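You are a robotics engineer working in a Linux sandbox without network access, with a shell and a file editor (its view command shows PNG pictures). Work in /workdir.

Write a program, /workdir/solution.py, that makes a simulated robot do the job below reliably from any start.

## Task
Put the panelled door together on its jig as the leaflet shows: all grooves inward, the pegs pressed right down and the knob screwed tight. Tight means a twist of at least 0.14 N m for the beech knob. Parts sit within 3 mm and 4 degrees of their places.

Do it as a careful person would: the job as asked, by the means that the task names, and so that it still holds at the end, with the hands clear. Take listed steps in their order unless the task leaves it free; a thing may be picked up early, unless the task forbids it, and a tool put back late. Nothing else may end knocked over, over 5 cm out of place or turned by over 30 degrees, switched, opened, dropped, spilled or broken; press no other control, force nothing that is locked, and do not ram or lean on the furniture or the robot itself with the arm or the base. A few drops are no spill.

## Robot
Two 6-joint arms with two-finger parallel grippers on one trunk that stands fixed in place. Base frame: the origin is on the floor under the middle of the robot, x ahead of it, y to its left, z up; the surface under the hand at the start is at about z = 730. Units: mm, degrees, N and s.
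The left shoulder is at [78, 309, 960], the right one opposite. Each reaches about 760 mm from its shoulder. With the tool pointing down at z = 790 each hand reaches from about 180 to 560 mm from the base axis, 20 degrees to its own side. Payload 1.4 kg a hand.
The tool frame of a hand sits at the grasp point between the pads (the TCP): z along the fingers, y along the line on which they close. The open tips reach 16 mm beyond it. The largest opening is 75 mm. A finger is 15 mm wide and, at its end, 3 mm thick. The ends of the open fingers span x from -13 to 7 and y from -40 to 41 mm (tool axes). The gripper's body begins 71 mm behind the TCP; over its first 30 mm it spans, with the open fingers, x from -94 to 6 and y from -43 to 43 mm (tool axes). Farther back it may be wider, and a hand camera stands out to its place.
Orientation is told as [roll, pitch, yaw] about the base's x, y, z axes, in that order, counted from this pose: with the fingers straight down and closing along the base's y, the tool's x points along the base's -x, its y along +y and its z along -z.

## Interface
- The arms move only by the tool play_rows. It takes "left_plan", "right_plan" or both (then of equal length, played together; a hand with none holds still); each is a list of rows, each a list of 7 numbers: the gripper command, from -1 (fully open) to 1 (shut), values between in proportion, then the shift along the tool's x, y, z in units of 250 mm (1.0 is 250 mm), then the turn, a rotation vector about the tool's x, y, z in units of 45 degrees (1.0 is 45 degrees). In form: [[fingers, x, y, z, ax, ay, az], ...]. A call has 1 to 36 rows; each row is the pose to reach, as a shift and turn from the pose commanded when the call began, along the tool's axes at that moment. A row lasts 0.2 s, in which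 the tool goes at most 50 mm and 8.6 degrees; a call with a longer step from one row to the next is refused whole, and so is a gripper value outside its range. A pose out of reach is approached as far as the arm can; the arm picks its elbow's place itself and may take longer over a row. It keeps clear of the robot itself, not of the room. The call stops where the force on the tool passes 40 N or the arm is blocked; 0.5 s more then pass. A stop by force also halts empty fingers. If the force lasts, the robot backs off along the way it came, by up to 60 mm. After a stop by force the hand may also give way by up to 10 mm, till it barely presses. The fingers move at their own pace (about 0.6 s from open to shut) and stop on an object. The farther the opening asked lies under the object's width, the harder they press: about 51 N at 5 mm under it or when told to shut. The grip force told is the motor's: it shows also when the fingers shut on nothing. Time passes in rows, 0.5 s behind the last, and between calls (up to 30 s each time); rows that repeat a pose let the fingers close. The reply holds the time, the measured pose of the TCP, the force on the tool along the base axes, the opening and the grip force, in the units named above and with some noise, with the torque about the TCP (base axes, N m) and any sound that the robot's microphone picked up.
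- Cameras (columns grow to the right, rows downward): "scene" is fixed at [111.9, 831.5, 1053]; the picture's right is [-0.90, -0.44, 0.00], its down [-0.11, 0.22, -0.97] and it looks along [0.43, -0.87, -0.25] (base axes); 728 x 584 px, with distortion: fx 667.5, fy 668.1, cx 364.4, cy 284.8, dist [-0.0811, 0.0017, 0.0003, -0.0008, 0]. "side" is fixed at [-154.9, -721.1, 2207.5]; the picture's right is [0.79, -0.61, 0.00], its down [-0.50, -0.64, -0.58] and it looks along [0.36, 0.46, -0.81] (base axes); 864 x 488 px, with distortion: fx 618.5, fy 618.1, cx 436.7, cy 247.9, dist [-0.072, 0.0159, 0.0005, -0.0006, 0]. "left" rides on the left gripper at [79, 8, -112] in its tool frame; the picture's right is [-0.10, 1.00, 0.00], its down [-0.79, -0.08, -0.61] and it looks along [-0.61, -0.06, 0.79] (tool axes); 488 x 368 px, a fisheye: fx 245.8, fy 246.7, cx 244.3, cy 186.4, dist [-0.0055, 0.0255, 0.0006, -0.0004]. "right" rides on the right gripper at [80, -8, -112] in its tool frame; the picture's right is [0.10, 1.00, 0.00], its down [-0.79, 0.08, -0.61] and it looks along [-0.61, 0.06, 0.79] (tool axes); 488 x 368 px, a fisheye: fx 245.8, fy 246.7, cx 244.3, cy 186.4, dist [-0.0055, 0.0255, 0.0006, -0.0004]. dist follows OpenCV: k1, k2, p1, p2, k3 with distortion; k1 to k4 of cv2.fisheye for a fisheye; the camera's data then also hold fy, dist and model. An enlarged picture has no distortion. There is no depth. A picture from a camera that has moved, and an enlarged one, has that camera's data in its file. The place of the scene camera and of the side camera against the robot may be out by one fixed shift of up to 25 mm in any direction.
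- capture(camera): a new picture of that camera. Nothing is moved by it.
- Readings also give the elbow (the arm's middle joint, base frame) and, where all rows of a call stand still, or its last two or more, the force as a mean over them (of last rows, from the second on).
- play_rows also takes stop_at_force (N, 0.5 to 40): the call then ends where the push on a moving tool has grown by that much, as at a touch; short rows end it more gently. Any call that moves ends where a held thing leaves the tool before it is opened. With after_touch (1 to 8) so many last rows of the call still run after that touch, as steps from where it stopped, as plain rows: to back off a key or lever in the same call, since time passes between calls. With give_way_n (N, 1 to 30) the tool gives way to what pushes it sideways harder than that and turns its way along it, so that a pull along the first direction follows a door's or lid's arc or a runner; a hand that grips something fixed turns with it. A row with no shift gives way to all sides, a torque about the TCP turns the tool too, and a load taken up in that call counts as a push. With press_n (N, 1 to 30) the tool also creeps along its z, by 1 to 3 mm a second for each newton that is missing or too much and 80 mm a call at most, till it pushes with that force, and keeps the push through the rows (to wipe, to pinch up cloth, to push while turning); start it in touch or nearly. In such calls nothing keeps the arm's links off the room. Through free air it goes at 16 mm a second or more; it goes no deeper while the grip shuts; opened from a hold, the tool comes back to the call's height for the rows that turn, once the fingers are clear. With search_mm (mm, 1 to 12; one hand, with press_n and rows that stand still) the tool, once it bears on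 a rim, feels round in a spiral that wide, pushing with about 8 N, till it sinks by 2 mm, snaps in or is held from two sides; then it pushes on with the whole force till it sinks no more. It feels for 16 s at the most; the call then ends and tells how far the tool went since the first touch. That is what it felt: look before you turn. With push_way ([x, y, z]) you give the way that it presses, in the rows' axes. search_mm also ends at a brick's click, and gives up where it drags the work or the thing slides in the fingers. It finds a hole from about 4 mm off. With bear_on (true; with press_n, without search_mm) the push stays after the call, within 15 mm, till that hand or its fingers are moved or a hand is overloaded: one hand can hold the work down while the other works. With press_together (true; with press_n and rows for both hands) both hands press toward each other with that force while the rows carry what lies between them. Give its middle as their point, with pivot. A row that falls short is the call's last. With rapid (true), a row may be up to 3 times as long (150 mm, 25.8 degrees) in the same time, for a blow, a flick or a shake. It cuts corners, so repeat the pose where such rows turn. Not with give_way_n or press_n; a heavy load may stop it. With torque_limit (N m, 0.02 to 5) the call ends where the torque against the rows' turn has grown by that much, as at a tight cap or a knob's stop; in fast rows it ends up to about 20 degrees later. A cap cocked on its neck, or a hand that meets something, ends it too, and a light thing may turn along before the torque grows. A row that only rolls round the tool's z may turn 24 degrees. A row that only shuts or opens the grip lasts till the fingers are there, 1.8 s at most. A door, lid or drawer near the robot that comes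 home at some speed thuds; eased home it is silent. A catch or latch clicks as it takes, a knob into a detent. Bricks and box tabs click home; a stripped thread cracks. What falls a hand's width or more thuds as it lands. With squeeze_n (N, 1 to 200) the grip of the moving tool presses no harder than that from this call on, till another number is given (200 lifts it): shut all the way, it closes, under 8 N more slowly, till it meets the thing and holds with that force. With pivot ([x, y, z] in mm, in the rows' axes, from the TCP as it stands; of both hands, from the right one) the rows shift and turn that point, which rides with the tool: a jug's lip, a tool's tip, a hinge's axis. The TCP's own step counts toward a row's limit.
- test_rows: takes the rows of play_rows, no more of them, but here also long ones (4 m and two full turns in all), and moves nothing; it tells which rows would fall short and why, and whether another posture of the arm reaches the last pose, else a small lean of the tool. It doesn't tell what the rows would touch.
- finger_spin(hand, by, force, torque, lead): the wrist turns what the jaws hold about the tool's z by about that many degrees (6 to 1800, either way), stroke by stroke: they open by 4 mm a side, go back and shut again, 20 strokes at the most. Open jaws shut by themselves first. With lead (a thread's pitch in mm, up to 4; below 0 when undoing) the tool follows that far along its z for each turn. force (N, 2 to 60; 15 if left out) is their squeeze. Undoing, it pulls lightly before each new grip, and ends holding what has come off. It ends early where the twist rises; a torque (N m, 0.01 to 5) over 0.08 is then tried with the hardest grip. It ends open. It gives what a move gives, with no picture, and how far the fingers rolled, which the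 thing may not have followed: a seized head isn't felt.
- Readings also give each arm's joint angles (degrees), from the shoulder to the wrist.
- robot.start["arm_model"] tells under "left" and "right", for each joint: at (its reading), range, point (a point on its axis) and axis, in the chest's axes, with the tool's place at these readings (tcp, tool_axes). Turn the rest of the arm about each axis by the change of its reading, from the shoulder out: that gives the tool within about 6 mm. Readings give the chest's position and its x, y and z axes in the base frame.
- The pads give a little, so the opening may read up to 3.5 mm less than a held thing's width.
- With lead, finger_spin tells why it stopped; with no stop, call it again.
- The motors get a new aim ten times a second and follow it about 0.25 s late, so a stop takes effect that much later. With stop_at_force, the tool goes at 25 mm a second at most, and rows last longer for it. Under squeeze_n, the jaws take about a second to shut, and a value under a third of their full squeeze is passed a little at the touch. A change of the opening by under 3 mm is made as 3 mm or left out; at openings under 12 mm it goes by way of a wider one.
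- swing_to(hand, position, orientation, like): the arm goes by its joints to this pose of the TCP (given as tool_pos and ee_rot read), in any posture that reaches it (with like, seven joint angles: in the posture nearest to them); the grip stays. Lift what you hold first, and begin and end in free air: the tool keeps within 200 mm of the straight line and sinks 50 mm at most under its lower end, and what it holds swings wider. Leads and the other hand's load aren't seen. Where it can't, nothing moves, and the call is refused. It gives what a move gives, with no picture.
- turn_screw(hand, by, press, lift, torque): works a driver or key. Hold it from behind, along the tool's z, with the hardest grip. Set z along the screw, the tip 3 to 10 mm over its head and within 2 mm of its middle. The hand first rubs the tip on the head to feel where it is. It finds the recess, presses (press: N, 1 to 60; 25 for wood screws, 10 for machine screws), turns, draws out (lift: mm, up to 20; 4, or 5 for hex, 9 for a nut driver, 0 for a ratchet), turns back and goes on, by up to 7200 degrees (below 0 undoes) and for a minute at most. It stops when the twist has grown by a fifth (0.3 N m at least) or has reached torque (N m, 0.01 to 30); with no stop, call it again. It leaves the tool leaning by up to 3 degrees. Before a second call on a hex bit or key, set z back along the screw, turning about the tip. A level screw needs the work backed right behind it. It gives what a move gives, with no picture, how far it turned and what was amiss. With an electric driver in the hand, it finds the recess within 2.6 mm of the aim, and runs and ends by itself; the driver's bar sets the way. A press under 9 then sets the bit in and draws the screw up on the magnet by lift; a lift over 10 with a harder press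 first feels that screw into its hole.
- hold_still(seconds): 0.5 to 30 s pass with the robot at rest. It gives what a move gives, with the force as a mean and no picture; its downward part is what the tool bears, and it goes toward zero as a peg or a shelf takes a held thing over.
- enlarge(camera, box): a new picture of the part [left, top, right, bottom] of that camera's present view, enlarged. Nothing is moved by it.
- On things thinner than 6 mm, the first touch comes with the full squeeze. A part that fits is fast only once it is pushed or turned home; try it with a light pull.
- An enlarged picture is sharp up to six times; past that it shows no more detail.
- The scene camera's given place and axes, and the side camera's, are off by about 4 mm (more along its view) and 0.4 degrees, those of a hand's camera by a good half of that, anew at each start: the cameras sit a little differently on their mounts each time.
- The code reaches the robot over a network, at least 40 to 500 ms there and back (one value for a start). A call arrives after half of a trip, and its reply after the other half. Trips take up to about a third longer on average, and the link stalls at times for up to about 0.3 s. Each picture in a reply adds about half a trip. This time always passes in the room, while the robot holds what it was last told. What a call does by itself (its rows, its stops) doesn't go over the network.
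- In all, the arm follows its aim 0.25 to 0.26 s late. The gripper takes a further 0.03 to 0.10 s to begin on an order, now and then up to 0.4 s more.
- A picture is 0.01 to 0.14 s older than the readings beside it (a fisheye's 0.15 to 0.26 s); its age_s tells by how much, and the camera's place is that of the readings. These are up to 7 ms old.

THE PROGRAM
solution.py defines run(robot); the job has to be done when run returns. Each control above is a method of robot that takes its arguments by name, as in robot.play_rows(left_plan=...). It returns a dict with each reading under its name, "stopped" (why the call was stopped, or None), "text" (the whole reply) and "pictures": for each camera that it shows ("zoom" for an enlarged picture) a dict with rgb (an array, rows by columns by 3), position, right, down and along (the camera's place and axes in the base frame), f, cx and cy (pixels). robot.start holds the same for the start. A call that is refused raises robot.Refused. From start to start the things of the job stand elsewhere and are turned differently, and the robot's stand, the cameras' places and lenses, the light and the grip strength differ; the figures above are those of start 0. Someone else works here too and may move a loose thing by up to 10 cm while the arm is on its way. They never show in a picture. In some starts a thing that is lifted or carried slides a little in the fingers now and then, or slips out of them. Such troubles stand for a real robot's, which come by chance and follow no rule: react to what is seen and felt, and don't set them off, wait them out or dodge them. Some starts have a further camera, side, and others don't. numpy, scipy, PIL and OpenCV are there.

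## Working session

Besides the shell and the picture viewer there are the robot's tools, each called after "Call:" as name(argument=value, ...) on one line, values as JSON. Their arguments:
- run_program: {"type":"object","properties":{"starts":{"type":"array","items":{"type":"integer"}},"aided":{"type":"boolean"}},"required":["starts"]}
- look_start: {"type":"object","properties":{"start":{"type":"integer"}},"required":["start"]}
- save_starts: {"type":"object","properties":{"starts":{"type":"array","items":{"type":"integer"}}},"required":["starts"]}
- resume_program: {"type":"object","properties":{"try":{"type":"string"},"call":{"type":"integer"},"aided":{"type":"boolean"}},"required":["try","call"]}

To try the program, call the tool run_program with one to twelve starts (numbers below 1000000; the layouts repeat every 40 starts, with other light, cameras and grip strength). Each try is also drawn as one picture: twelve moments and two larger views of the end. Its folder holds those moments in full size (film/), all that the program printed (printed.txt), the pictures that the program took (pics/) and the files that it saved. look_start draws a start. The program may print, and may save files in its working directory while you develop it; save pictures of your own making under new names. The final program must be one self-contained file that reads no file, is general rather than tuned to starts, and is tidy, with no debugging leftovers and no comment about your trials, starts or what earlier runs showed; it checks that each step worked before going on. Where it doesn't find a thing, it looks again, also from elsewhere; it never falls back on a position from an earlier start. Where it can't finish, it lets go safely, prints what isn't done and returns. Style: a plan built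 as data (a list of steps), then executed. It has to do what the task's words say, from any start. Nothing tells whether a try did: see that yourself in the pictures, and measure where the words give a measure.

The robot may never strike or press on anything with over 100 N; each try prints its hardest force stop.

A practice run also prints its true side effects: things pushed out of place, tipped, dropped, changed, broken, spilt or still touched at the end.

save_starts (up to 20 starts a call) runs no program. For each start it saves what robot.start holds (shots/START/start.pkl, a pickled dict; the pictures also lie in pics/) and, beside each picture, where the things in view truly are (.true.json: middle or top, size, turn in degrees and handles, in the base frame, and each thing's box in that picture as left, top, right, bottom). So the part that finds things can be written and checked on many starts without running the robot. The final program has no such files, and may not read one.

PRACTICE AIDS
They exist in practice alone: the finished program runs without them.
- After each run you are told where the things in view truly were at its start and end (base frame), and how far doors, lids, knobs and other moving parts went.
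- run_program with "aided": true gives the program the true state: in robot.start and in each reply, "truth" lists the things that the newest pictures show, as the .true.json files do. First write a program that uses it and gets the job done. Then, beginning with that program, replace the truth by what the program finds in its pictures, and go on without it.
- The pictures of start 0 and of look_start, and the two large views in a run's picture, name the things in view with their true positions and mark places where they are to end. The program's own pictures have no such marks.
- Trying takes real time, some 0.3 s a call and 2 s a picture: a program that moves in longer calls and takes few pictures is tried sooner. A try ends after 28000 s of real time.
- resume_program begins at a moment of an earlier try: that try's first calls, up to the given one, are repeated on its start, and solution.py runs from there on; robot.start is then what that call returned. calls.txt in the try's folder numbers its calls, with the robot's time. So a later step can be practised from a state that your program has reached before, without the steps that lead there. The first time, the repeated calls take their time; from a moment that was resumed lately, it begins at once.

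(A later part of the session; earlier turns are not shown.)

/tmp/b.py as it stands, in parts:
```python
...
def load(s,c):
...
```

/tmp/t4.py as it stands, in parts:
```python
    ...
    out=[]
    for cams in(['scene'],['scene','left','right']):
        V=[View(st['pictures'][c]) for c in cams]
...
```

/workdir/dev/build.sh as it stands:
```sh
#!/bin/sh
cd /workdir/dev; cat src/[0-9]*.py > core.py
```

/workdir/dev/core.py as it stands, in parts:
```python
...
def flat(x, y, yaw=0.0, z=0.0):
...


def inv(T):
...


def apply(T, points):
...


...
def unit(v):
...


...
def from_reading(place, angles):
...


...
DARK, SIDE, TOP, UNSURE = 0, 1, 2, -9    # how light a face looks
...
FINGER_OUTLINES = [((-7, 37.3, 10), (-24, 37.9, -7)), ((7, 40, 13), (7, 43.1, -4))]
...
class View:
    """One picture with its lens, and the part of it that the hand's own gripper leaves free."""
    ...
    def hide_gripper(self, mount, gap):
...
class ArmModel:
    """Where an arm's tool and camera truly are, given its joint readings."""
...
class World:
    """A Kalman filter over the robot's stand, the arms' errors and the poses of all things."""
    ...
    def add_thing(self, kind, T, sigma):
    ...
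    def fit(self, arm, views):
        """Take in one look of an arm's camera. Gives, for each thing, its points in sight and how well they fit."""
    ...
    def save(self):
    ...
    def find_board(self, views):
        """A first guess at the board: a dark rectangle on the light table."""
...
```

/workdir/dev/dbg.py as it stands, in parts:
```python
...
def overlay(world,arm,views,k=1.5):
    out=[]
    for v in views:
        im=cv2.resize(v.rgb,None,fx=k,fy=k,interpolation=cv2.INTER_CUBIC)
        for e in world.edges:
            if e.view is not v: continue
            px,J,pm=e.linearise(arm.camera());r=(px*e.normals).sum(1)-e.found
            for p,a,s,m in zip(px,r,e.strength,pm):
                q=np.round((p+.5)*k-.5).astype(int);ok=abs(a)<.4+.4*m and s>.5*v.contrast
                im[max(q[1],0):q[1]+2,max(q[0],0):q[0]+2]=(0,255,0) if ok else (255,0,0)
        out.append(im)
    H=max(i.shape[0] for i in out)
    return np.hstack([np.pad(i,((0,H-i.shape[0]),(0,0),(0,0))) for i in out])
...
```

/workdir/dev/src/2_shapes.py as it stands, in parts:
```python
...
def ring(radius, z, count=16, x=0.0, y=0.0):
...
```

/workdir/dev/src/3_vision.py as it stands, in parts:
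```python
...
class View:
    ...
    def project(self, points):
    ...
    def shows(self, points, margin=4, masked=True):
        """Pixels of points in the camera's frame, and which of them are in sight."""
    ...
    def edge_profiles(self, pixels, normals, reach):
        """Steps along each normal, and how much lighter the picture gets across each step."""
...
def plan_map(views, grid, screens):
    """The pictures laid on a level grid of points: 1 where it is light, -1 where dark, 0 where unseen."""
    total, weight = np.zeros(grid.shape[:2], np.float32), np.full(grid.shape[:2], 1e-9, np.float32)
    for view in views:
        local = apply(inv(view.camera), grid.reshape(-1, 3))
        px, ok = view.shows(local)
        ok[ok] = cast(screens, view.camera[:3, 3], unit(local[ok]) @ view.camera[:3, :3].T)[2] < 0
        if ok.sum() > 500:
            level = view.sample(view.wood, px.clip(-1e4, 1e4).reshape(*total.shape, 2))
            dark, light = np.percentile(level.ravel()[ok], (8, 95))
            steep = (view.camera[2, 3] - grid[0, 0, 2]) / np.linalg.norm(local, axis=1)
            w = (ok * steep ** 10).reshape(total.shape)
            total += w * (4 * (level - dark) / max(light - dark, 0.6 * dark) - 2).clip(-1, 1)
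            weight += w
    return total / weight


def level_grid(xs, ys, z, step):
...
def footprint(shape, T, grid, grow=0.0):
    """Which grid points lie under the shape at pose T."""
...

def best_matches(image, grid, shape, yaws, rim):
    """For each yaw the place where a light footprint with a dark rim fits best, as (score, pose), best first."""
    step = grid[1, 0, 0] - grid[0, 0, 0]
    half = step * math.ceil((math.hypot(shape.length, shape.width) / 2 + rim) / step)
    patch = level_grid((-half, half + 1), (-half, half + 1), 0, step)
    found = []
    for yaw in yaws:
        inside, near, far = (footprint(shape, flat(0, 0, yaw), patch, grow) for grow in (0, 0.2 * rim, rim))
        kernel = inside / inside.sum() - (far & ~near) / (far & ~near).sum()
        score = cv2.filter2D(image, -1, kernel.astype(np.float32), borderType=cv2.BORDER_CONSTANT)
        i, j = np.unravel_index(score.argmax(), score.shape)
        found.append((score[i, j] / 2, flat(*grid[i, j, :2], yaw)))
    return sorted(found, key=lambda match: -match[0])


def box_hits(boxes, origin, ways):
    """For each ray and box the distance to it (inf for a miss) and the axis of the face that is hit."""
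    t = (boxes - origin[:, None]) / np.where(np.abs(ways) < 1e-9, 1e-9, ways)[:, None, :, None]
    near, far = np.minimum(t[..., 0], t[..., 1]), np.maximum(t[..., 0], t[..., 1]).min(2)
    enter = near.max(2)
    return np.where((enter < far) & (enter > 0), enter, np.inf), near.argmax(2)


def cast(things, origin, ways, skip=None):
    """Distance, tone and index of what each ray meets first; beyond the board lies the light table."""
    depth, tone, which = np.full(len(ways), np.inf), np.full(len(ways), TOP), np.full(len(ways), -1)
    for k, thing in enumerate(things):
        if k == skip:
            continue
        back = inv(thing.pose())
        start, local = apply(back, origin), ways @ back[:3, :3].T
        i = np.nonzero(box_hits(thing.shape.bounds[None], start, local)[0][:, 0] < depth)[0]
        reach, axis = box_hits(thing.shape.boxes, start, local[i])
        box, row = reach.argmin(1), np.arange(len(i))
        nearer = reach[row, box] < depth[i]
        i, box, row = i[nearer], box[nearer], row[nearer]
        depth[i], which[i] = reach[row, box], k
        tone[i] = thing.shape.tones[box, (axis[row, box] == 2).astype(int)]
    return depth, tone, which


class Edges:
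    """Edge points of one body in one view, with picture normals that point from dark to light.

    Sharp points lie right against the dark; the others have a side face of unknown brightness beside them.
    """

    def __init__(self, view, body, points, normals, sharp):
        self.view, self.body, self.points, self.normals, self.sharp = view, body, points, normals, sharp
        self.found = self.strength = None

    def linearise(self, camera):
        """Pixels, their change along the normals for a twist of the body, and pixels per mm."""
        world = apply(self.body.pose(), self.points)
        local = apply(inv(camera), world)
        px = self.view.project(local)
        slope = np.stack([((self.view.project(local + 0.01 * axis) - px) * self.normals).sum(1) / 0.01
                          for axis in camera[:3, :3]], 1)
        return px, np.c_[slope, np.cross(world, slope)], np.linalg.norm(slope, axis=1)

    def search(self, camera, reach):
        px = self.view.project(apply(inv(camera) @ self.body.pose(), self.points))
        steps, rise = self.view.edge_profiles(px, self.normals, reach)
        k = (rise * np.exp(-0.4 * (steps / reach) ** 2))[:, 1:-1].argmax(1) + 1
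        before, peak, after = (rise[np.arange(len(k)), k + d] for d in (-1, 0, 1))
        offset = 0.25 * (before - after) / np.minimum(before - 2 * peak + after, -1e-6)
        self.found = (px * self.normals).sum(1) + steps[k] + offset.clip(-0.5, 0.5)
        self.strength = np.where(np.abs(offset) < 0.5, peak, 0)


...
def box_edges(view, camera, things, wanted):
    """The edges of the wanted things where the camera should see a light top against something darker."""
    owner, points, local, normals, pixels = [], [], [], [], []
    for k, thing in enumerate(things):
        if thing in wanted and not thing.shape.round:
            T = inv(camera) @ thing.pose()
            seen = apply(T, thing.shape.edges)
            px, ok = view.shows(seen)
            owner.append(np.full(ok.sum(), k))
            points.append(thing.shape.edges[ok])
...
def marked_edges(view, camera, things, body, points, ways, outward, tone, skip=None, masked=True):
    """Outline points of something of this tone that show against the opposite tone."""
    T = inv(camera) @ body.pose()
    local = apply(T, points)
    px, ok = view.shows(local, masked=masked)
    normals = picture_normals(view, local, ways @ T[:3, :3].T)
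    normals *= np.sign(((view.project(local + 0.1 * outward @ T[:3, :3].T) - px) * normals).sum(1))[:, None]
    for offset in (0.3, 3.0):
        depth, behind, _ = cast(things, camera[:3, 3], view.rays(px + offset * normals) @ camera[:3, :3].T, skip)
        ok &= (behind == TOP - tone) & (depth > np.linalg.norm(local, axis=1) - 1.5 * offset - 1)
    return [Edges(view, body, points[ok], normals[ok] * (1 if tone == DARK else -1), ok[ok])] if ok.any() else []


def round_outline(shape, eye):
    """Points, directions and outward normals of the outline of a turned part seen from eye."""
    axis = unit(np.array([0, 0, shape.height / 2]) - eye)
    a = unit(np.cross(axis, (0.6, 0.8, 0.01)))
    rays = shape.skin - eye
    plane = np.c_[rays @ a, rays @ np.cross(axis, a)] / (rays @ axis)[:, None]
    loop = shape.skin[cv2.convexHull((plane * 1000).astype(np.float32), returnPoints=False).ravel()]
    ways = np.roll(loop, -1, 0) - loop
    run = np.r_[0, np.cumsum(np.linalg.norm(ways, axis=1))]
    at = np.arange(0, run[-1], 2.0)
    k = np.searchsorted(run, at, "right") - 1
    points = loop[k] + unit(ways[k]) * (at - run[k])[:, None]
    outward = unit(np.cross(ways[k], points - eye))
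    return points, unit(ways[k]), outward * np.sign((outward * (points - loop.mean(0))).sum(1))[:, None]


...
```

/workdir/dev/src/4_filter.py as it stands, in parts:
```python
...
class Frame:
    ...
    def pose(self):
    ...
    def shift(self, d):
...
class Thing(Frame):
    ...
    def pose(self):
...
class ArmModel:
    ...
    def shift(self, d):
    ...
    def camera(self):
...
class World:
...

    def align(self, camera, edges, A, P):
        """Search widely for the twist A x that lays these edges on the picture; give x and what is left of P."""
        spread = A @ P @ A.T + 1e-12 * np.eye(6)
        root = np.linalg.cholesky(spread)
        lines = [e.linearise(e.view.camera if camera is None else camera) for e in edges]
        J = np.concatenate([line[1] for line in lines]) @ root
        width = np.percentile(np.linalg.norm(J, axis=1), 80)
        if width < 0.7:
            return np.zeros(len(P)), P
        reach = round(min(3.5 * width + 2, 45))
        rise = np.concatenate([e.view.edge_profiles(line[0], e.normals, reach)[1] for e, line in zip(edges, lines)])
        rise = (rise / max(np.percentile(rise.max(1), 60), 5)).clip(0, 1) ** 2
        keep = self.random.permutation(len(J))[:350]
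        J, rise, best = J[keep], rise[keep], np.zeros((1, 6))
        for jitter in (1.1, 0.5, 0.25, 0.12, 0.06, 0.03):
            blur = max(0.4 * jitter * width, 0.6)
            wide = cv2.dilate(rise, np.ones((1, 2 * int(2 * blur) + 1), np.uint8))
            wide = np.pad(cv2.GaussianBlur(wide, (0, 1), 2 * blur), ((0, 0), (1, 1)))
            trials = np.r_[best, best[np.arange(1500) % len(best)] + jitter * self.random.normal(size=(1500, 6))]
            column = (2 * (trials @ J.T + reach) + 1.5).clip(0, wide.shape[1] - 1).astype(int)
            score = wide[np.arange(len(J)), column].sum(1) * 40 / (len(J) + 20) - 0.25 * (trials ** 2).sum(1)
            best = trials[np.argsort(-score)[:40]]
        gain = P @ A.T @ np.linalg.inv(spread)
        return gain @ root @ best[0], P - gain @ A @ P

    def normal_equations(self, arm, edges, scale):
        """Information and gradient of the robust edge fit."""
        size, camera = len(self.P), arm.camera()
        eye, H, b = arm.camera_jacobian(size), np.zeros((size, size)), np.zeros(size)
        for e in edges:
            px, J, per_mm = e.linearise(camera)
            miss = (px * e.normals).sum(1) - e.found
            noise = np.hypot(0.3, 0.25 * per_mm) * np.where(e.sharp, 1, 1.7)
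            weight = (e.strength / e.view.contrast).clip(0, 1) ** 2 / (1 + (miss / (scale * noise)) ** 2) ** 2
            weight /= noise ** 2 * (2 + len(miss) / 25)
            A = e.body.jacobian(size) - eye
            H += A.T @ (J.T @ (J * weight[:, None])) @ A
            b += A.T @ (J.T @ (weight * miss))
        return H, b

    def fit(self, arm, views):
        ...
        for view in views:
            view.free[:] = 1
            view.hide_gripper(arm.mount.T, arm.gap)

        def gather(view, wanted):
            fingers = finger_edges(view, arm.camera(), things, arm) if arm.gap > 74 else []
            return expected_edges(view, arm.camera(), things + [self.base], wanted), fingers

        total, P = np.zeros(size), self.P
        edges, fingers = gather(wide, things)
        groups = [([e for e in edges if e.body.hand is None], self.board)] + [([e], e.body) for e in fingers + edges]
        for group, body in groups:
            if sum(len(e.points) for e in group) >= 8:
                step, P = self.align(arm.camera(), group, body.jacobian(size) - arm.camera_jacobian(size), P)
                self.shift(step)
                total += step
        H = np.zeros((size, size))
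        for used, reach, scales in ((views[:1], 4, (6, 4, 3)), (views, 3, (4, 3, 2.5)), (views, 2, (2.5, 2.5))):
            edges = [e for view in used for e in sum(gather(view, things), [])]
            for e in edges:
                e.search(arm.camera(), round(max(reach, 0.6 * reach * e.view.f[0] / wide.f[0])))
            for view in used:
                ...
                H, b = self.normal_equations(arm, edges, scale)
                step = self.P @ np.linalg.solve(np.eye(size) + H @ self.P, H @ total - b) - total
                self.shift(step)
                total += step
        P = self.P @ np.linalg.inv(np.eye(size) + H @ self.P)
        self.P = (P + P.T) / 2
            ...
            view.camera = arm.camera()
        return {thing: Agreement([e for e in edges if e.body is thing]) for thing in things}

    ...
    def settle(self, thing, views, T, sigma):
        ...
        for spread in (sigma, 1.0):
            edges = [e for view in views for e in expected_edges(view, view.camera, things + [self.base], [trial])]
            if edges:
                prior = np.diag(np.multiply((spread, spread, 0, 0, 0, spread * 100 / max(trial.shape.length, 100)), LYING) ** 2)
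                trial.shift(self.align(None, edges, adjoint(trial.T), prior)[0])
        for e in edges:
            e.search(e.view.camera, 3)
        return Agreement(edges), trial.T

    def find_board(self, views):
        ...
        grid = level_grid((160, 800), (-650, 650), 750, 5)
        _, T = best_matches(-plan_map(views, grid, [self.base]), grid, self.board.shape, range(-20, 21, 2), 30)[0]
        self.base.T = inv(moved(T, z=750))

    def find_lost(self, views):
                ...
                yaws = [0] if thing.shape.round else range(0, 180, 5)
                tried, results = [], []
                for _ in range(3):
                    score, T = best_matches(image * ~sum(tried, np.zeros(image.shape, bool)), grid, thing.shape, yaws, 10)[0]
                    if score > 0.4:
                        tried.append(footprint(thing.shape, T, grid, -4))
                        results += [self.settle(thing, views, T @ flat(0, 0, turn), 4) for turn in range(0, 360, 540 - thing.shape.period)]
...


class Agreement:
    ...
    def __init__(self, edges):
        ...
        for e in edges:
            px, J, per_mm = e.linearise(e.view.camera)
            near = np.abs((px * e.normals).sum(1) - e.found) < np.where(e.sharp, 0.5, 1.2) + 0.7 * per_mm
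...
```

View /tmp/o.png

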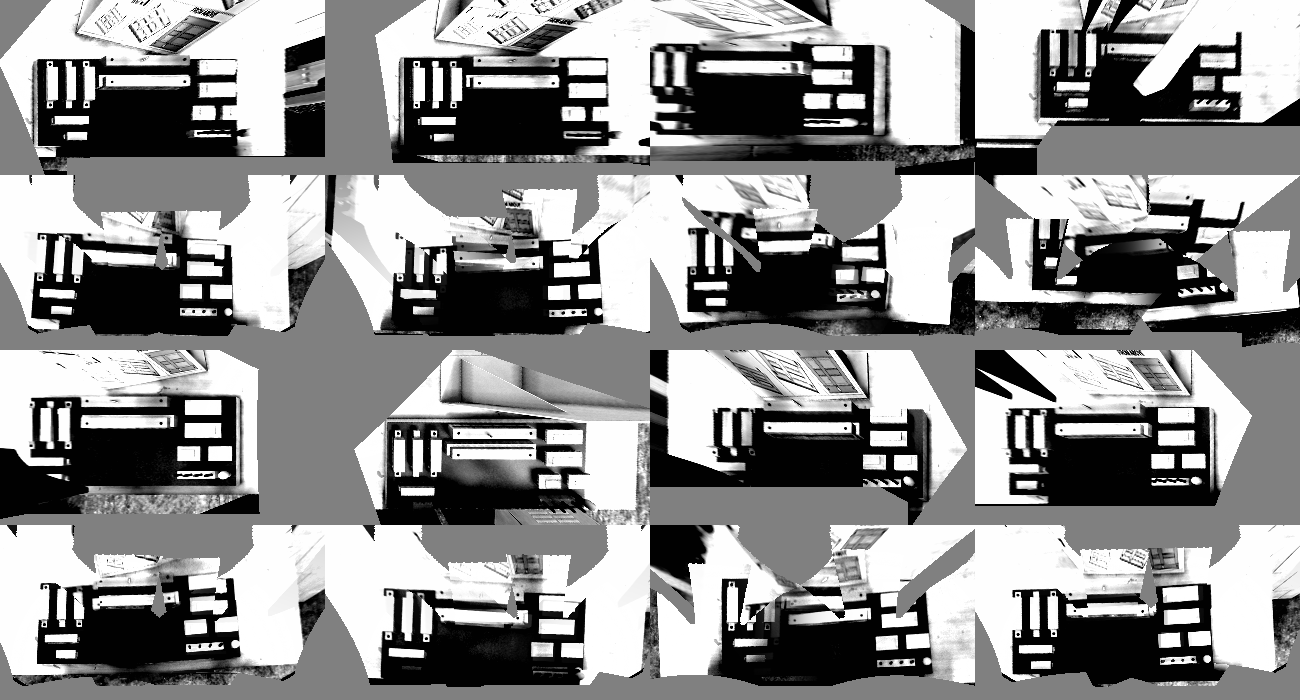

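```bash
cd /workdir/dev/src; python3 - <<'E'
s=open('3_vision.py').read()
s=s[:s.index('def best_matches(')]+'''def best_match(image, grid, radius, yaws, zones):
    """The score and pose at which a pattern fits the plan map best.

    zones(patch, T) gives, for the pattern at pose T, pairs of a sign (1 for light) and the patch's points in that zone.
    """
    step = grid[1, 0, 0] - grid[0, 0, 0]
    half = step * math.ceil(radius / step)
    patch = level_grid((-half, half + 1), (-half, half + 1), 0, step)
    found = []
    for yaw in yaws:
        pattern = zones(patch, flat(0, 0, yaw))
        kernel = sum(sign * zone / zone.sum() for sign, zone in pattern) / len(pattern)
        score = cv2.filter2D(image, -1, kernel.astype(np.float32), borderType=cv2.BORDER_CONSTANT)
        i, j = np.unravel_index(score.argmax(), score.shape)
        found.append((score[i, j], flat(*grid[i, j, :2], yaw)))
    return max(found, key=lambda match: match[0])


def board_zones(patch, T):
    """Light table beside the board, dark between its ends, the light stile and fence, the dark work area."""
    x, y, _ = apply(inv(T), patch).transpose(2, 0, 1)
    y = np.abs(y)
    return [(1, (np.abs(x) < 150) & (y > 405) & (y < 445)), (-1, (np.abs(x) < 170) & (y > 330) & (y < 398)),
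            (1, (x > 178) & (x < 210) & (y < 400)), (1, (x > 50) & (x < 100) & (y < 170)),
            (-1, (x > -170) & (x < 45) & (y < 170)), (-1, (x > 0) & (x < 45) & (y < 170)),
            (-1, (x > 40) & (x < 170) & (y > 176) & (y < 205))]


def part_zones(shape):
    """A light footprint within a dark rim."""
    return lambda patch, T: [(1, footprint(shape, T, patch)),
                             (-1, footprint(shape, T, patch, 10) & ~footprint(shape, T, patch, 2))]

'''
open('3_vision.py','w').write(s)
s=open('4_filter.py').read()
s=s.replace("_, T = best_matches(-plan_map(views, grid, [self.base]), grid, self.board.shape, range(-20, 21, 2), 30)[0]","_, T = best_match(plan_map(views, grid, [self.base]), grid, 480, range(-20, 21, 2), board_zones)")
s=s.replace('''                    score, T = best_matches(image * ~sum(tried, np.zeros(image.shape, bool)), grid, thing.shape, yaws, 10)[0]
''','''                    score, T = best_match(image * untried, grid, thing.shape.length / 2 + 20, yaws, part_zones(thing.shape))
''').replace("tried, results = [], []","untried, results = np.ones(image.shape, bool), []").replace("tried.append(footprint(thing.shape, T, grid, -4))","untried &= ~footprint(thing.shape, T, grid)")
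open('4_filter.py','w').write(s)
E
cd /workdir; dev/build.sh; sed -i "s/for cams in(\['scene'\],\['scene','left','right'\])/for cams in(['scene'],['left'],['right'],['scene','left','right'])/" /tmp/t4.py; OMP_NUM_THREADS=1 python3 /tmp/t4.py | sed 's/array//g'
```

```text
Traceback (most recent call last):
  File "/tmp/t4.py", line 13, in <module>
    W=World();W.find_board(V);T=inv(W.base.T);out.append((T[:2,3]-b,round(yaw_of(T))))
              ~~~~~~~~~~~~^^^
  File "/workdir/dev/core.py", line 647, in find_board
    _, T = best_match(plan_map(views, grid, [self.base]), grid, 480, range(-20, 21, 2), board_zones)
                      ~~~~~~~~^^^^^^^^^^^^^^^^^^^^^^^^^^
  File "/workdir/dev/core.py", line 317, in plan_map
    ok[ok] = cast(screens, view.camera[:3, 3], unit(local[ok]) @ view.camera[:3, :3].T)[2] < 0
             ^^^^
NameError: name 'cast' is not defined
```

```bash
cd /workdir/dev/src; cat >> 3_vision.py <<'E'

def box_hits(boxes, origin, ways):
    """For each ray and box the distance to it (inf for a miss) and the axis of the face that is hit."""
    t = (boxes - origin[:, None]) / np.where(np.abs(ways) < 1e-9, 1e-9, ways)[:, None, :, None]
    near, far = np.minimum(t[..., 0], t[..., 1]), np.maximum(t[..., 0], t[..., 1]).min(2)
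    enter = near.max(2)
    return np.where((enter < far) & (enter > 0), enter, np.inf), near.argmax(2)


def cast(things, origin, ways, skip=None):
    """Distance, tone and index of what each ray meets first; beyond the board lies the light table."""
    depth, tone, which = np.full(len(ways), np.inf), np.full(len(ways), TOP), np.full(len(ways), -1)
    for k, thing in enumerate(things):
        if k == skip:
            continue
        back = inv(thing.pose())
        start, local = apply(back, origin), ways @ back[:3, :3].T
        i = np.nonzero(box_hits(thing.shape.bounds[None], start, local)[0][:, 0] < depth)[0]
        reach, axis = box_hits(thing.shape.boxes, start, local[i])
        box, row = reach.argmin(1), np.arange(len(i))
        nearer = reach[row, box] < depth[i]
        i, box, row = i[nearer], box[nearer], row[nearer]
        depth[i], which[i] = reach[row, box], k
        tone[i] = thing.shape.tones[box, (axis[row, box] == 2).astype(int)]
    return depth, tone, which


class Edges:
    """Edge points of one body in one view, with picture normals that point from dark to light.

    Sharp points lie right against the dark; the others have a side face of unknown brightness beside them.
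    """

    def __init__(self, view, body, points, normals, sharp):
        self.view, self.body, self.points, self.normals, self.sharp = view, body, points, normals, sharp
        self.found = self.strength = None

    def linearise(self):
        """Pixels, their change along the normals for a twist of the body, and pixels per mm."""
        world = apply(self.body.pose(), self.points)
        local = apply(inv(self.view.camera), world)
        px = self.view.project(local)
        slope = np.stack([((self.view.project(local + 0.01 * axis) - px) * self.normals).sum(1) / 0.01
                          for axis in self.view.camera[:3, :3]], 1)
        return px, np.c_[slope, np.cross(world, slope)], np.linalg.norm(slope, axis=1)

    def search(self, reach):
        px = self.view.project(apply(inv(self.view.camera) @ self.body.pose(), self.points))
        steps, rise = self.view.edge_profiles(px, self.normals, reach)
        k = (rise * np.exp(-0.4 * (steps / reach) ** 2))[:, 1:-1].argmax(1) + 1
        before, peak, after = (rise[np.arange(len(k)), k + d] for d in (-1, 0, 1))
        offset = 0.25 * (before - after) / np.minimum(before - 2 * peak + after, -1e-6)
        self.found = (px * self.normals).sum(1) + steps[k] + offset.clip(-0.5, 0.5)
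        self.strength = np.where(np.abs(offset) < 0.5, peak, 0)


def picture_normals(view, local, ways):
    along = unit(view.project(local + 0.1 * ways) - view.project(local))
    return np.c_[-along[:, 1], along[:, 0]]


def seen_at(view, things, pixels, skip=None):
    return cast(things, view.camera[:3, 3], view.rays(pixels) @ view.camera[:3, :3].T, skip)[:2]


def box_edges(view, things, wanted):
    """The edges of the wanted things where the camera should see a light top against something darker."""
    pieces = []
    for k, thing in enumerate(things):
        if thing in wanted and not thing.shape.round:
            T = inv(view.camera) @ thing.pose()
            local = apply(T, thing.shape.edges)
            px, ok = view.shows(local)
            normals = picture_normals(view, local[ok], thing.shape.edge_ways[ok] @ T[:3, :3].T)
            pieces.append((np.full(ok.sum(), k), thing.shape.edges[ok], np.linalg.norm(local[ok], axis=1), normals, px[ok]))
    if not pieces:
        return []
    owner, points, distance, normals, px = map(np.concatenate, zip(*pieces))
    (depth0, tone0), (depth1, tone1) = (seen_at(view, things, px + offset * normals) for offset in (-0.04, 0.04))
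    on_edge = np.minimum(np.abs(depth0 - distance), np.abs(depth1 - distance)) < 1.2
    dark, light = np.minimum(tone0, tone1), np.maximum(tone0, tone1)
    normals *= np.sign(tone1 - tone0)[:, None]
    i = np.nonzero(on_edge & (dark >= 0) & (dark < TOP) & (light == TOP))[0]
    below, above = (seen_at(view, things, px[i] + offset * normals[i])[1] for offset in (-2.5, 2.5))
    sharp = np.zeros(len(owner), bool)
    sharp[i] = (below == DARK) & (dark[i] == DARK)
    i = i[(above == TOP) & (below != TOP)]
    return [Edges(view, things[k], points[j], normals[j], sharp[j]) for k in np.unique(owner[i]) for j in [i[owner[i] == k]]]


def marked_edges(view, things, body, points, ways, outward, tone, skip=None, masked=True):
    """Outline points of something of this tone that show against the opposite tone."""
    T = inv(view.camera) @ body.pose()
    local = apply(T, points)
    px, ok = view.shows(local, masked=masked)
    normals = picture_normals(view, local, ways @ T[:3, :3].T)
    normals *= np.sign(((view.project(local + 0.1 * outward @ T[:3, :3].T) - px) * normals).sum(1))[:, None]
    for offset in (0.3, 3.0):
        depth, behind = seen_at(view, things, px + offset * normals, skip)
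        ok &= (behind == TOP - tone) & (depth > np.linalg.norm(local, axis=1) - 1.5 * offset - 1)
    return [Edges(view, body, points[ok], normals[ok] * (1 if tone == DARK else -1), ok[ok])] if ok.any() else []


def round_outline(shape, eye):
    """Points, directions and outward normals of the outline of a turned part seen from eye."""
    axis = unit(np.array([0, 0, shape.height / 2]) - eye)
    a = unit(np.cross(axis, (0.6, 0.8, 0.01)))
    rays = shape.skin - eye
    plane = np.c_[rays @ a, rays @ np.cross(axis, a)] / (rays @ axis)[:, None]
    loop = shape.skin[cv2.convexHull((plane * 1000).astype(np.float32), returnPoints=False).ravel()]
    ways = np.roll(loop, -1, 0) - loop
    run = np.r_[0, np.cumsum(np.linalg.norm(ways, axis=1))]
    at = np.arange(0, run[-1], 2.0)
    k = np.searchsorted(run, at, "right") - 1
    points = loop[k] + unit(ways[k]) * (at - run[k])[:, None]
    outward = unit(np.cross(ways[k], points - eye))
    return points, unit(ways[k]), outward * np.sign((outward * (points - loop.mean(0))).sum(1))[:, None]


def expected_edges(view, things, wanted):
    edges = box_edges(view, things, wanted)
    for k, thing in enumerate(things):
        if thing in wanted and thing.shape.round:
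            outline = round_outline(thing.shape, apply(inv(thing.pose()), view.camera[:3, 3]))
            edges += marked_edges(view, things, thing, *outline, thing.shape.tone, skip=k)
        elif thing in wanted and thing.shape.holes:
            points = np.concatenate([ring(r, z, 16, x, y) for x, y, z, r in thing.shape.holes])
            outward = np.tile(ring(1, 0), (len(thing.shape.holes), 1))
            edges += marked_edges(view, things, thing, points, np.cross((0, 0, 1), outward), outward, DARK)
    return edges


def finger_edges(view, things, hand):
    points, ways, outward = [], [], []
    for sign, (line, out) in itertools.product((-1, 1), zip(FINGER_OUTLINES, (-1, 1))):
        ends = np.array(line, float) * (1, sign, 1)
        points.append(np.linspace(*ends, 8))
        ways.append(np.tile(unit(ends[1] - ends[0]), (8, 1)))
        outward.append(np.tile((0, sign * out, 0), (8, 1)))
    return marked_edges(view, things, hand, *map(np.concatenate, (points, ways, outward)), DARK, masked=False)

E
python3 - <<'E'
s=open('4_filter.py').read()
for a,b in [("def align(self, camera, edges, A, P)","def align(self, edges, A, P)"),("[e.linearise(e.view.camera if camera is None else camera) for e in edges]","[e.linearise() for e in edges]"),
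("size, camera = len(self.P), arm.camera()","size = len(self.P)"),("e.linearise(camera)","e.linearise()"),("e.linearise(e.view.camera)","e.linearise()"),
("finger_edges(view, arm.camera(), things, arm)","finger_edges(view, things, arm)"),("expected_edges(view, arm.camera(), things + [self.base], wanted)","expected_edges(view, things + [self.base], things)"),
("def gather(view, wanted):","def gather(view):"),("gather(wide, things)","gather(wide)"),("gather(view, things)","gather(view)"),
("self.align(arm.camera(), group,","self.align(group,"),("e.search(arm.camera(), round","e.search(round"),("expected_edges(view, view.camera, things","expected_edges(view, things"),("self.align(None, edges","self.align(edges"),("e.search(e.view.camera, 3)","e.search(3)"),
('''                self.shift(step)
                total += step
        H =''','''                advance(step)
        H ='''),
('''                step = self.P @ np.linalg.solve(np.eye(size) + H @ self.P, H @ total - b) - total
                self.shift(step)
                total += step
''','''                advance(self.P @ np.linalg.solve(np.eye(size) + H @ self.P, H @ total - b) - total)
'''),
('''        total, P = np.zeros(size), self.P
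''','''        def advance(step):
            self.shift(step)
            total[:] += step
            for view in views:
                view.camera = arm.camera()

        total, P = np.zeros(size), self.P
        advance(np.zeros(size))
'''),('''        for view in views:
            view.camera = arm.camera()
        return {''','''        return {''')]:
    assert a in s,a
    s=s.replace(a,b)
open('4_filter.py','w').write(s)
E
cd /workdir; sed -i 's/e.linearise(arm.camera())/e.linearise()/' dev/dbg.py; dev/build.sh; (cd dev; git init -q 2>/dev/null; printf '__pycache__\n*.pkl\ncore.py\n' > .gitignore; git add -A; git -c user.name=a -c user.email=a@b commit -qm vision; git log --oneline|head -1); OMP_NUM_THREADS=1 python3 /tmp/t3.py | sed -n '6p;25p'; OMP_NUM_THREADS=1 python3 /tmp/t4.py | sed 's/array//g'
```

```text
lost ['long muntin'] f 2.1s [-1.2  -0.42 -0.44] [-0.2  -0.02  0.31] sd [1.04 1.5  1.11] b:61/0.74/0.7 ks:16/1.00/1.0 er:122/1.00/1.0 er:181/0.95/0.9 mr:146/0.99/1.0 sm:102/0.98/0.9
middle rail [ 62.09 292.17   0.  ] -0.01
0 [485.  55.] [(([30., 30.]), 0), (([10., 15.]), 4), (([15., 15.]), 0), (([20., 20.]), 0)]
1 [385. 105.] [(([ 10., -40.]), 0), (([-10.,   5.]), -4), (([ 5., 20.]), 0), (([ 0., 10.]), 0)]
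2 [485. 105.] [(([40.,  5.]), 4), (([ 35., -20.]), -8), (([30., 20.]), 0), (([ 40., -25.]), -6)]
3 [385. -45.] [(([15., 10.]), 0), (([-5., 15.]), -6), (([-25., -10.]), 0), (([-15.,   0.]), 0)]
4 [485. 105.] [(([ 35., -50.]), 0), (([-15.,  10.]), 0), (([ 55., 110.]), 0), (([-10.,  15.]), 6)]
5 [335. -45.] [(([ 5., 25.]), 0), (([-0., 30.]), -4), (([-15.,  -5.]), 0), (([-5., -5.]), 0)]
6 [335.   5.] [(([ 15., -70.]), 0), (([  0., -30.]), 0), (([0., 5.]), 0), (([ 0., -5.]), 0)]
7 [485.   5.] [(([ 40., -20.]), -4), (([ 15., -10.]), 0), (([-10.,  10.]), 0), (([10.,  0.]), -2)]
8 [435.  55.] [(([20., -5.]), 0), (([-5., 15.]), 0), (([10.,  5.]), -4), (([5., 5.]), 0)]
9 [435.  55.] [(([ 10., -30.]), 0), (([ 15., -35.]), -4), (([ 5., 35.]), 0), (([10., 15.]), 0)]
10 [385. 105.] [(([ 20., -20.]), 0), (([ 15., -10.]), 0), (([-15.,  20.]), 4), (([ 5., 10.]), 0)]
11 [435.   5.] [(([ 15., -90.]), 0), (([-5.,  5.]), 0), (([ 5., 10.]), 0), (([ 0., 10.]), 0)]
12 [435. 105.] [(([ 30., -40.]), 0), (([10., 30.]), 0), (([-5., 70.]), 0), (([10., 25.]), 0)]
13 [335.   5.] [(([ 30., -65.]), 0), (([ 5., 10.]), -6), (([15., 15.]), 0), (([15., 10.]), 0)]
14 [435. 105.] [(([ 20., 170.]), 0), (([  0., -10.]), 0), (([ 40., -10.]), -4), (([  5., -10.]), 0)]
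15 [435. 105.] [(([25., 20.]), 0), (([  5., -45.]), 0), (([25., -0.]), -6), (([ 10., -25.]), 0)]
16 [385. -45.] [(([ 5., 10.]), 0), (([ 15., -20.]), -6), (([-10.,  -5.]), 0), (([-5., -5.]), -2)]
17 [435.  55.] [(([ 10., -35.]), 0), (([35., -5.]), 0), (([15., -5.]), 0), (([ 30., -25.]), -4)]
18 [435.   5.] [(([-45.,  55.]), -8), (([ 10., -15.]), 0), (([-25., -25.]), 0), (([-25., -15.]), 0)]
19 [485.   5.] [(([-90., -20.]), -4), (([ 45., -55.]), 0), (([-50.,   5.]), 4), (([40., 20.]), 4)]
20 [385.  55.] [(([35., 15.]), 0), (([40.,  0.]), 4), (([50., 20.]), -6), (([40., 10.]), 0)]
21 [335. 105.] [(([15., 15.]), 0), (([20., 10.]), 0), (([20., 15.]), 2), (([20., 10.]), 0)]
22 [485.   5.] [(([ 25., 115.]), 0), (([25., 10.]), 0), (([30., 30.]), -4), (([25.,  5.]), 0)]
23 [385. -45.] [(([  5., -65.]), 0), (([-10., -10.]), 0), (([50., 55.]), -8), (([ -5., -10.]), 0)]
24 [485. -45.] [(([10., 10.]), 0), (([-35.,   0.]), -6), (([-15., -25.]), 0), (([-25.,  -5.]), 0)]
25 [435. 105.] [(([5., 5.]), 0), (([-15., -15.]), 0), (([-20., -10.]), 4), (([-15.,  -5.]), 4)]
26 [435.   5.] [(([30., 15.]), 0), (([20., 10.]), 0), (([-10.,  15.]), 0), (([-10.,  10.]), 0)]
27 [435. 105.] [(([35., 20.]), 0), (([ 15., -35.]), -4), (([-85.,  30.]), -4), (([ 25., -15.]), 0)]
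28 [435.   5.] [(([20.,  0.]), 0), (([ 5., -5.]), -4), (([5., 0.]), 0), (([10.,  0.]), 0)]
29 [435.  55.] [(([15., 25.]), 0), (([ 30., -70.]), 0), (([20., 50.]), -2), (([20.,  5.]), 0)]
30 [385. 105.] [(([15., 90.]), 0), (([ -5., -10.]), 0), (([10., -5.]), 0), (([-5., -5.]), 0)]
31 [435. 105.] [(([15., 10.]), 0), (([-25.,   5.]), -6), (([-10., -15.]), 0), (([-5., -5.]), 0)]
32 [485.   5.] [(([35.,  5.]), 0), (([-35.,  25.]), -4), (([15., 20.]), 0), (([20.,  5.]), 0)]
33 [485. 105.] [(([15., 30.]), 0), (([-10.,  40.]), 0), (([-10.,  25.]), 0), (([-10.,  35.]), 0)]
34 [335.   5.] [(([-35.,  -5.]), -10), (([10.,  5.]), -4), (([25., 10.]), 0), (([20., 10.]), -2)]
35 [385. 105.] [(([15., 30.]), 2), (([  5., -40.]), 0), (([20., 10.]), -4), (([ 10., -10.]), 0)]
36 [335. 105.] [(([ 35., 100.]), 0), (([-10., -30.]), 0), (([ 0., 25.]), 0), (([ -5., -10.]), 0)]
37 [385. -45.] [(([25., 65.]), 0), (([25., -5.]), 0), (([-30., -35.]), 4), (([-30., -25.]), 6)]
38 [385.  55.] [(([  0., -30.]), 0), (([-20., -10.]), 0), (([-5.,  0.]), 0), (([-10.,   0.]), 0)]
39 [385. 105.] [(([15., 10.]), 0), (([ 0., -5.]), 0), (([-15.,  -5.]), 4), (([-5., -5.]), 2)]bash: git: command not found
bash: git: command not found
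bash: git: command not found
```

```bash
cd /workdir; mkdir -p dev/bak; cp -r dev/src dev/bak/a; cat > /tmp/t6.py <<'E'
import sys;sys.path.insert(0,'/workdir/dev')
from core import *
import pickle,json,time,glob,dbg
np.set_printoptions(precision=1,suppress=True,linewidth=170)
for s in range(int(sys.argv[1]),int(sys.argv[2])):
    st=pickle.load(open(f'shots/{s}/start.pkl','rb'))
    W=World();V={c:View(p) for c,p in st['pictures'].items()}
    A={h:ArmModel(W,sg,from_reading(st[h+'_tool_pos'],st[h+'_ee_rot']),V[h].given) for h,sg in(('left',1),('right',-1))}
    for h in A: V[h].hide_gripper(A[h].mount.T,75)
    W.find_board(V.values());hs=W.add_thing('hinge stile',flat(69,0,90),1);out=[]
    for h,a in A.items():
        t=time.time();f=W.first_fit(a,[V[h]]) if hasattr(W,'first_fit') else W.fit(a,[V[h]]);out.append(' '.join(f'{f[k].count:3d}/{f[k].share:.2f}' for k in(W.board,W.jig,hs)))
        dbg.save(dbg.overlay(W,a,[V[h]],1),f'/tmp/g_{s}_{h}.png')
    print(s,out,inv(W.base.T)[:3,3],round(time.time()-t,1))
E
export OMP_NUM_THREADS=1; python3 /tmp/t6.py 0 20 > /tmp/a.txt & python3 /tmp/t6.py 20 40 > /tmp/b.txt; wait; cat /tmp/a.txt /tmp/b.txt
```

```text
0 ['163/0.93  81/0.89  59/1.00', '144/0.87 146/0.95  65/0.98'] [483.7  49.1 748.9] 0.2
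1 ['193/0.43 152/0.99  66/1.00', '134/0.52 170/0.99  77/0.99'] [392.3 101.3 750.5] 0.2
2 ['157/0.80 157/0.97  70/1.00', ' 98/0.68 163/0.96 102/0.99'] [486.  100.6 747.7] 0.2
3 ['184/0.40 149/0.98  90/0.94', '163/0.45 192/0.99 108/0.96'] [393.8 -47.6 751.8] 0.2
4 ['172/0.73 144/0.94  53/0.98', ' 89/0.61 176/0.97 104/0.99'] [489.9  97.  750.2] 0.2
5 ['174/0.59 160/0.97  79/1.00', '113/0.62 142/1.00 107/0.98'] [344.9 -48.3 751.7] 0.2
6 ['129/0.54 158/0.99  79/1.00', ' 95/0.58 150/1.00 114/1.00'] [334.8   3.9 749.6] 0.2
7 ['165/0.76 158/0.96  67/0.97', '156/0.85 149/0.99  75/1.00'] [487.8   7.1 749.5] 0.2
8 ['146/0.87  53/1.00  86/0.99', '157/0.81 147/0.90  78/0.96'] [434.6  56.  749.8] 0.2
9 ['174/0.75 145/0.99  69/1.00', '137/0.89 154/0.98  76/0.99'] [428.2  55.6 748.9] 0.2
10 ['190/0.42 144/0.99  63/1.00', '162/0.44 179/0.98  85/1.00'] [381.1 102.8 748.9] 0.2
11 ['137/0.77  73/1.00 110/0.97', '152/0.82 164/0.97  87/0.98'] [432.7   6.7 749.3] 0.2
12 ['179/0.73 145/0.95  52/1.00', '136/0.90 155/0.99  67/1.00'] [432.8  97.1 749.4] 0.2
13 ['149/0.66 163/0.98  88/0.95', '104/0.62 143/0.99 107/1.00'] [338.4  -1.4 749.3] 0.2
14 ['182/0.71 137/0.81  48/0.98', ' 95/0.73 180/0.97 108/0.98'] [440.5 111.3 750.6] 0.2
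15 ['182/0.71 142/0.91  49/0.98', '164/0.80 154/0.90  81/1.00'] [432.9 104.8 749.2] 0.2
16 ['183/0.42 159/0.98  93/0.98', '119/0.54 127/0.90 107/0.83'] [396.2 -37.3 751.6] 0.2
17 ['173/0.71 145/0.88  56/0.95', '109/0.67 180/0.88 110/0.96'] [430.   54.7 749.9] 0.2
18 ['131/0.74  77/1.00 112/0.96', '152/0.82 173/0.99  80/0.94'] [442.1   7.5 751.5] 0.2
19 ['125/0.79  41/1.00  63/1.00', ' 89/0.65 161/0.94 102/1.00'] [475.7  11.  748.8] 0.2
20 ['140/0.62  69/0.99 111/1.00', '165/0.44 163/1.00  90/0.98'] [384.7  46.2 748.9] 0.2
21 ['162/0.55 175/0.96 112/0.88', ' 99/0.75 184/0.99  98/1.00'] [330.3 102.9 748.5] 0.2
22 ['135/0.87 157/0.90  67/0.99', '161/0.88 135/0.99  70/1.00'] [482.6   1.4 750. ] 0.2
23 ['186/0.38 148/0.98  87/0.89', '146/0.47 138/0.97  74/0.95'] [380.7 -48.2 749.1] 0.2
24 [' 97/0.54  98/0.77 105/0.67', '135/0.61  77/0.71  43/0.74'] [476.1 -93.5 748.8] 0.2
25 ['187/0.73 144/0.92  64/0.95', '152/0.68 164/0.95  87/0.92'] [439.2 110.3 751. ] 0.2
26 ['142/0.80  58/1.00  92/0.98', '147/0.83 173/1.00  85/0.98'] [436.1   1.3 750.1] 0.2
27 ['180/0.69 139/0.99  53/0.96', '165/0.78 135/0.92  67/1.00'] [428.3 107.9 749. ] 0.2
28 ['131/0.71  72/1.00 109/0.99', '159/0.81 165/0.99  89/1.00'] [434.2  10.1 749.7] 0.2
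29 ['135/0.83  58/1.00  92/1.00', '141/0.90 162/0.99  72/1.00'] [435.   47.4 750.4] 0.2
30 ['202/0.45 162/0.99  91/0.93', '152/0.47 165/0.99  73/1.00'] [386.7 106.9 750.2] 0.2
31 ['131/0.76  58/1.00  73/0.99', '171/0.74 147/0.95  76/0.99'] [436.2 109.4 750.8] 0.2
32 ['149/0.76  72/1.00  86/1.00', '149/0.78 148/0.89  77/0.97'] [480.6   3.1 749.1] 0.2
33 ['177/0.74 141/0.97  55/1.00', '123/0.84 138/0.98  55/1.00'] [491.2  96.2 751.2] 0.2
34 ['197/0.53 190/0.94  76/0.89', '118/0.60 141/0.99 105/0.99'] [336.7   1.9 749.5] 0.2
35 ['178/0.46 156/0.97  76/0.84', '164/0.40 160/0.99  86/0.95'] [377.4 105.3 749. ] 0.2
36 ['147/0.57 181/0.98 112/0.99', '122/0.61 186/0.99 107/0.97'] [341.4 104.1 749.8] 0.2
37 ['131/0.21 100/0.89 113/0.85', '189/0.30 181/0.65 108/0.71'] [389.2 -79.8 751.3] 0.2
38 ['191/0.40 146/0.98  50/1.00', '118/0.60 159/0.99  91/1.00'] [388.2  55.9 750.9] 0.2
39 ['185/0.48 160/0.99  81/1.00', '111/0.58 182/1.00 106/0.99'] [386.2 104.3 750.1] 0.2
```

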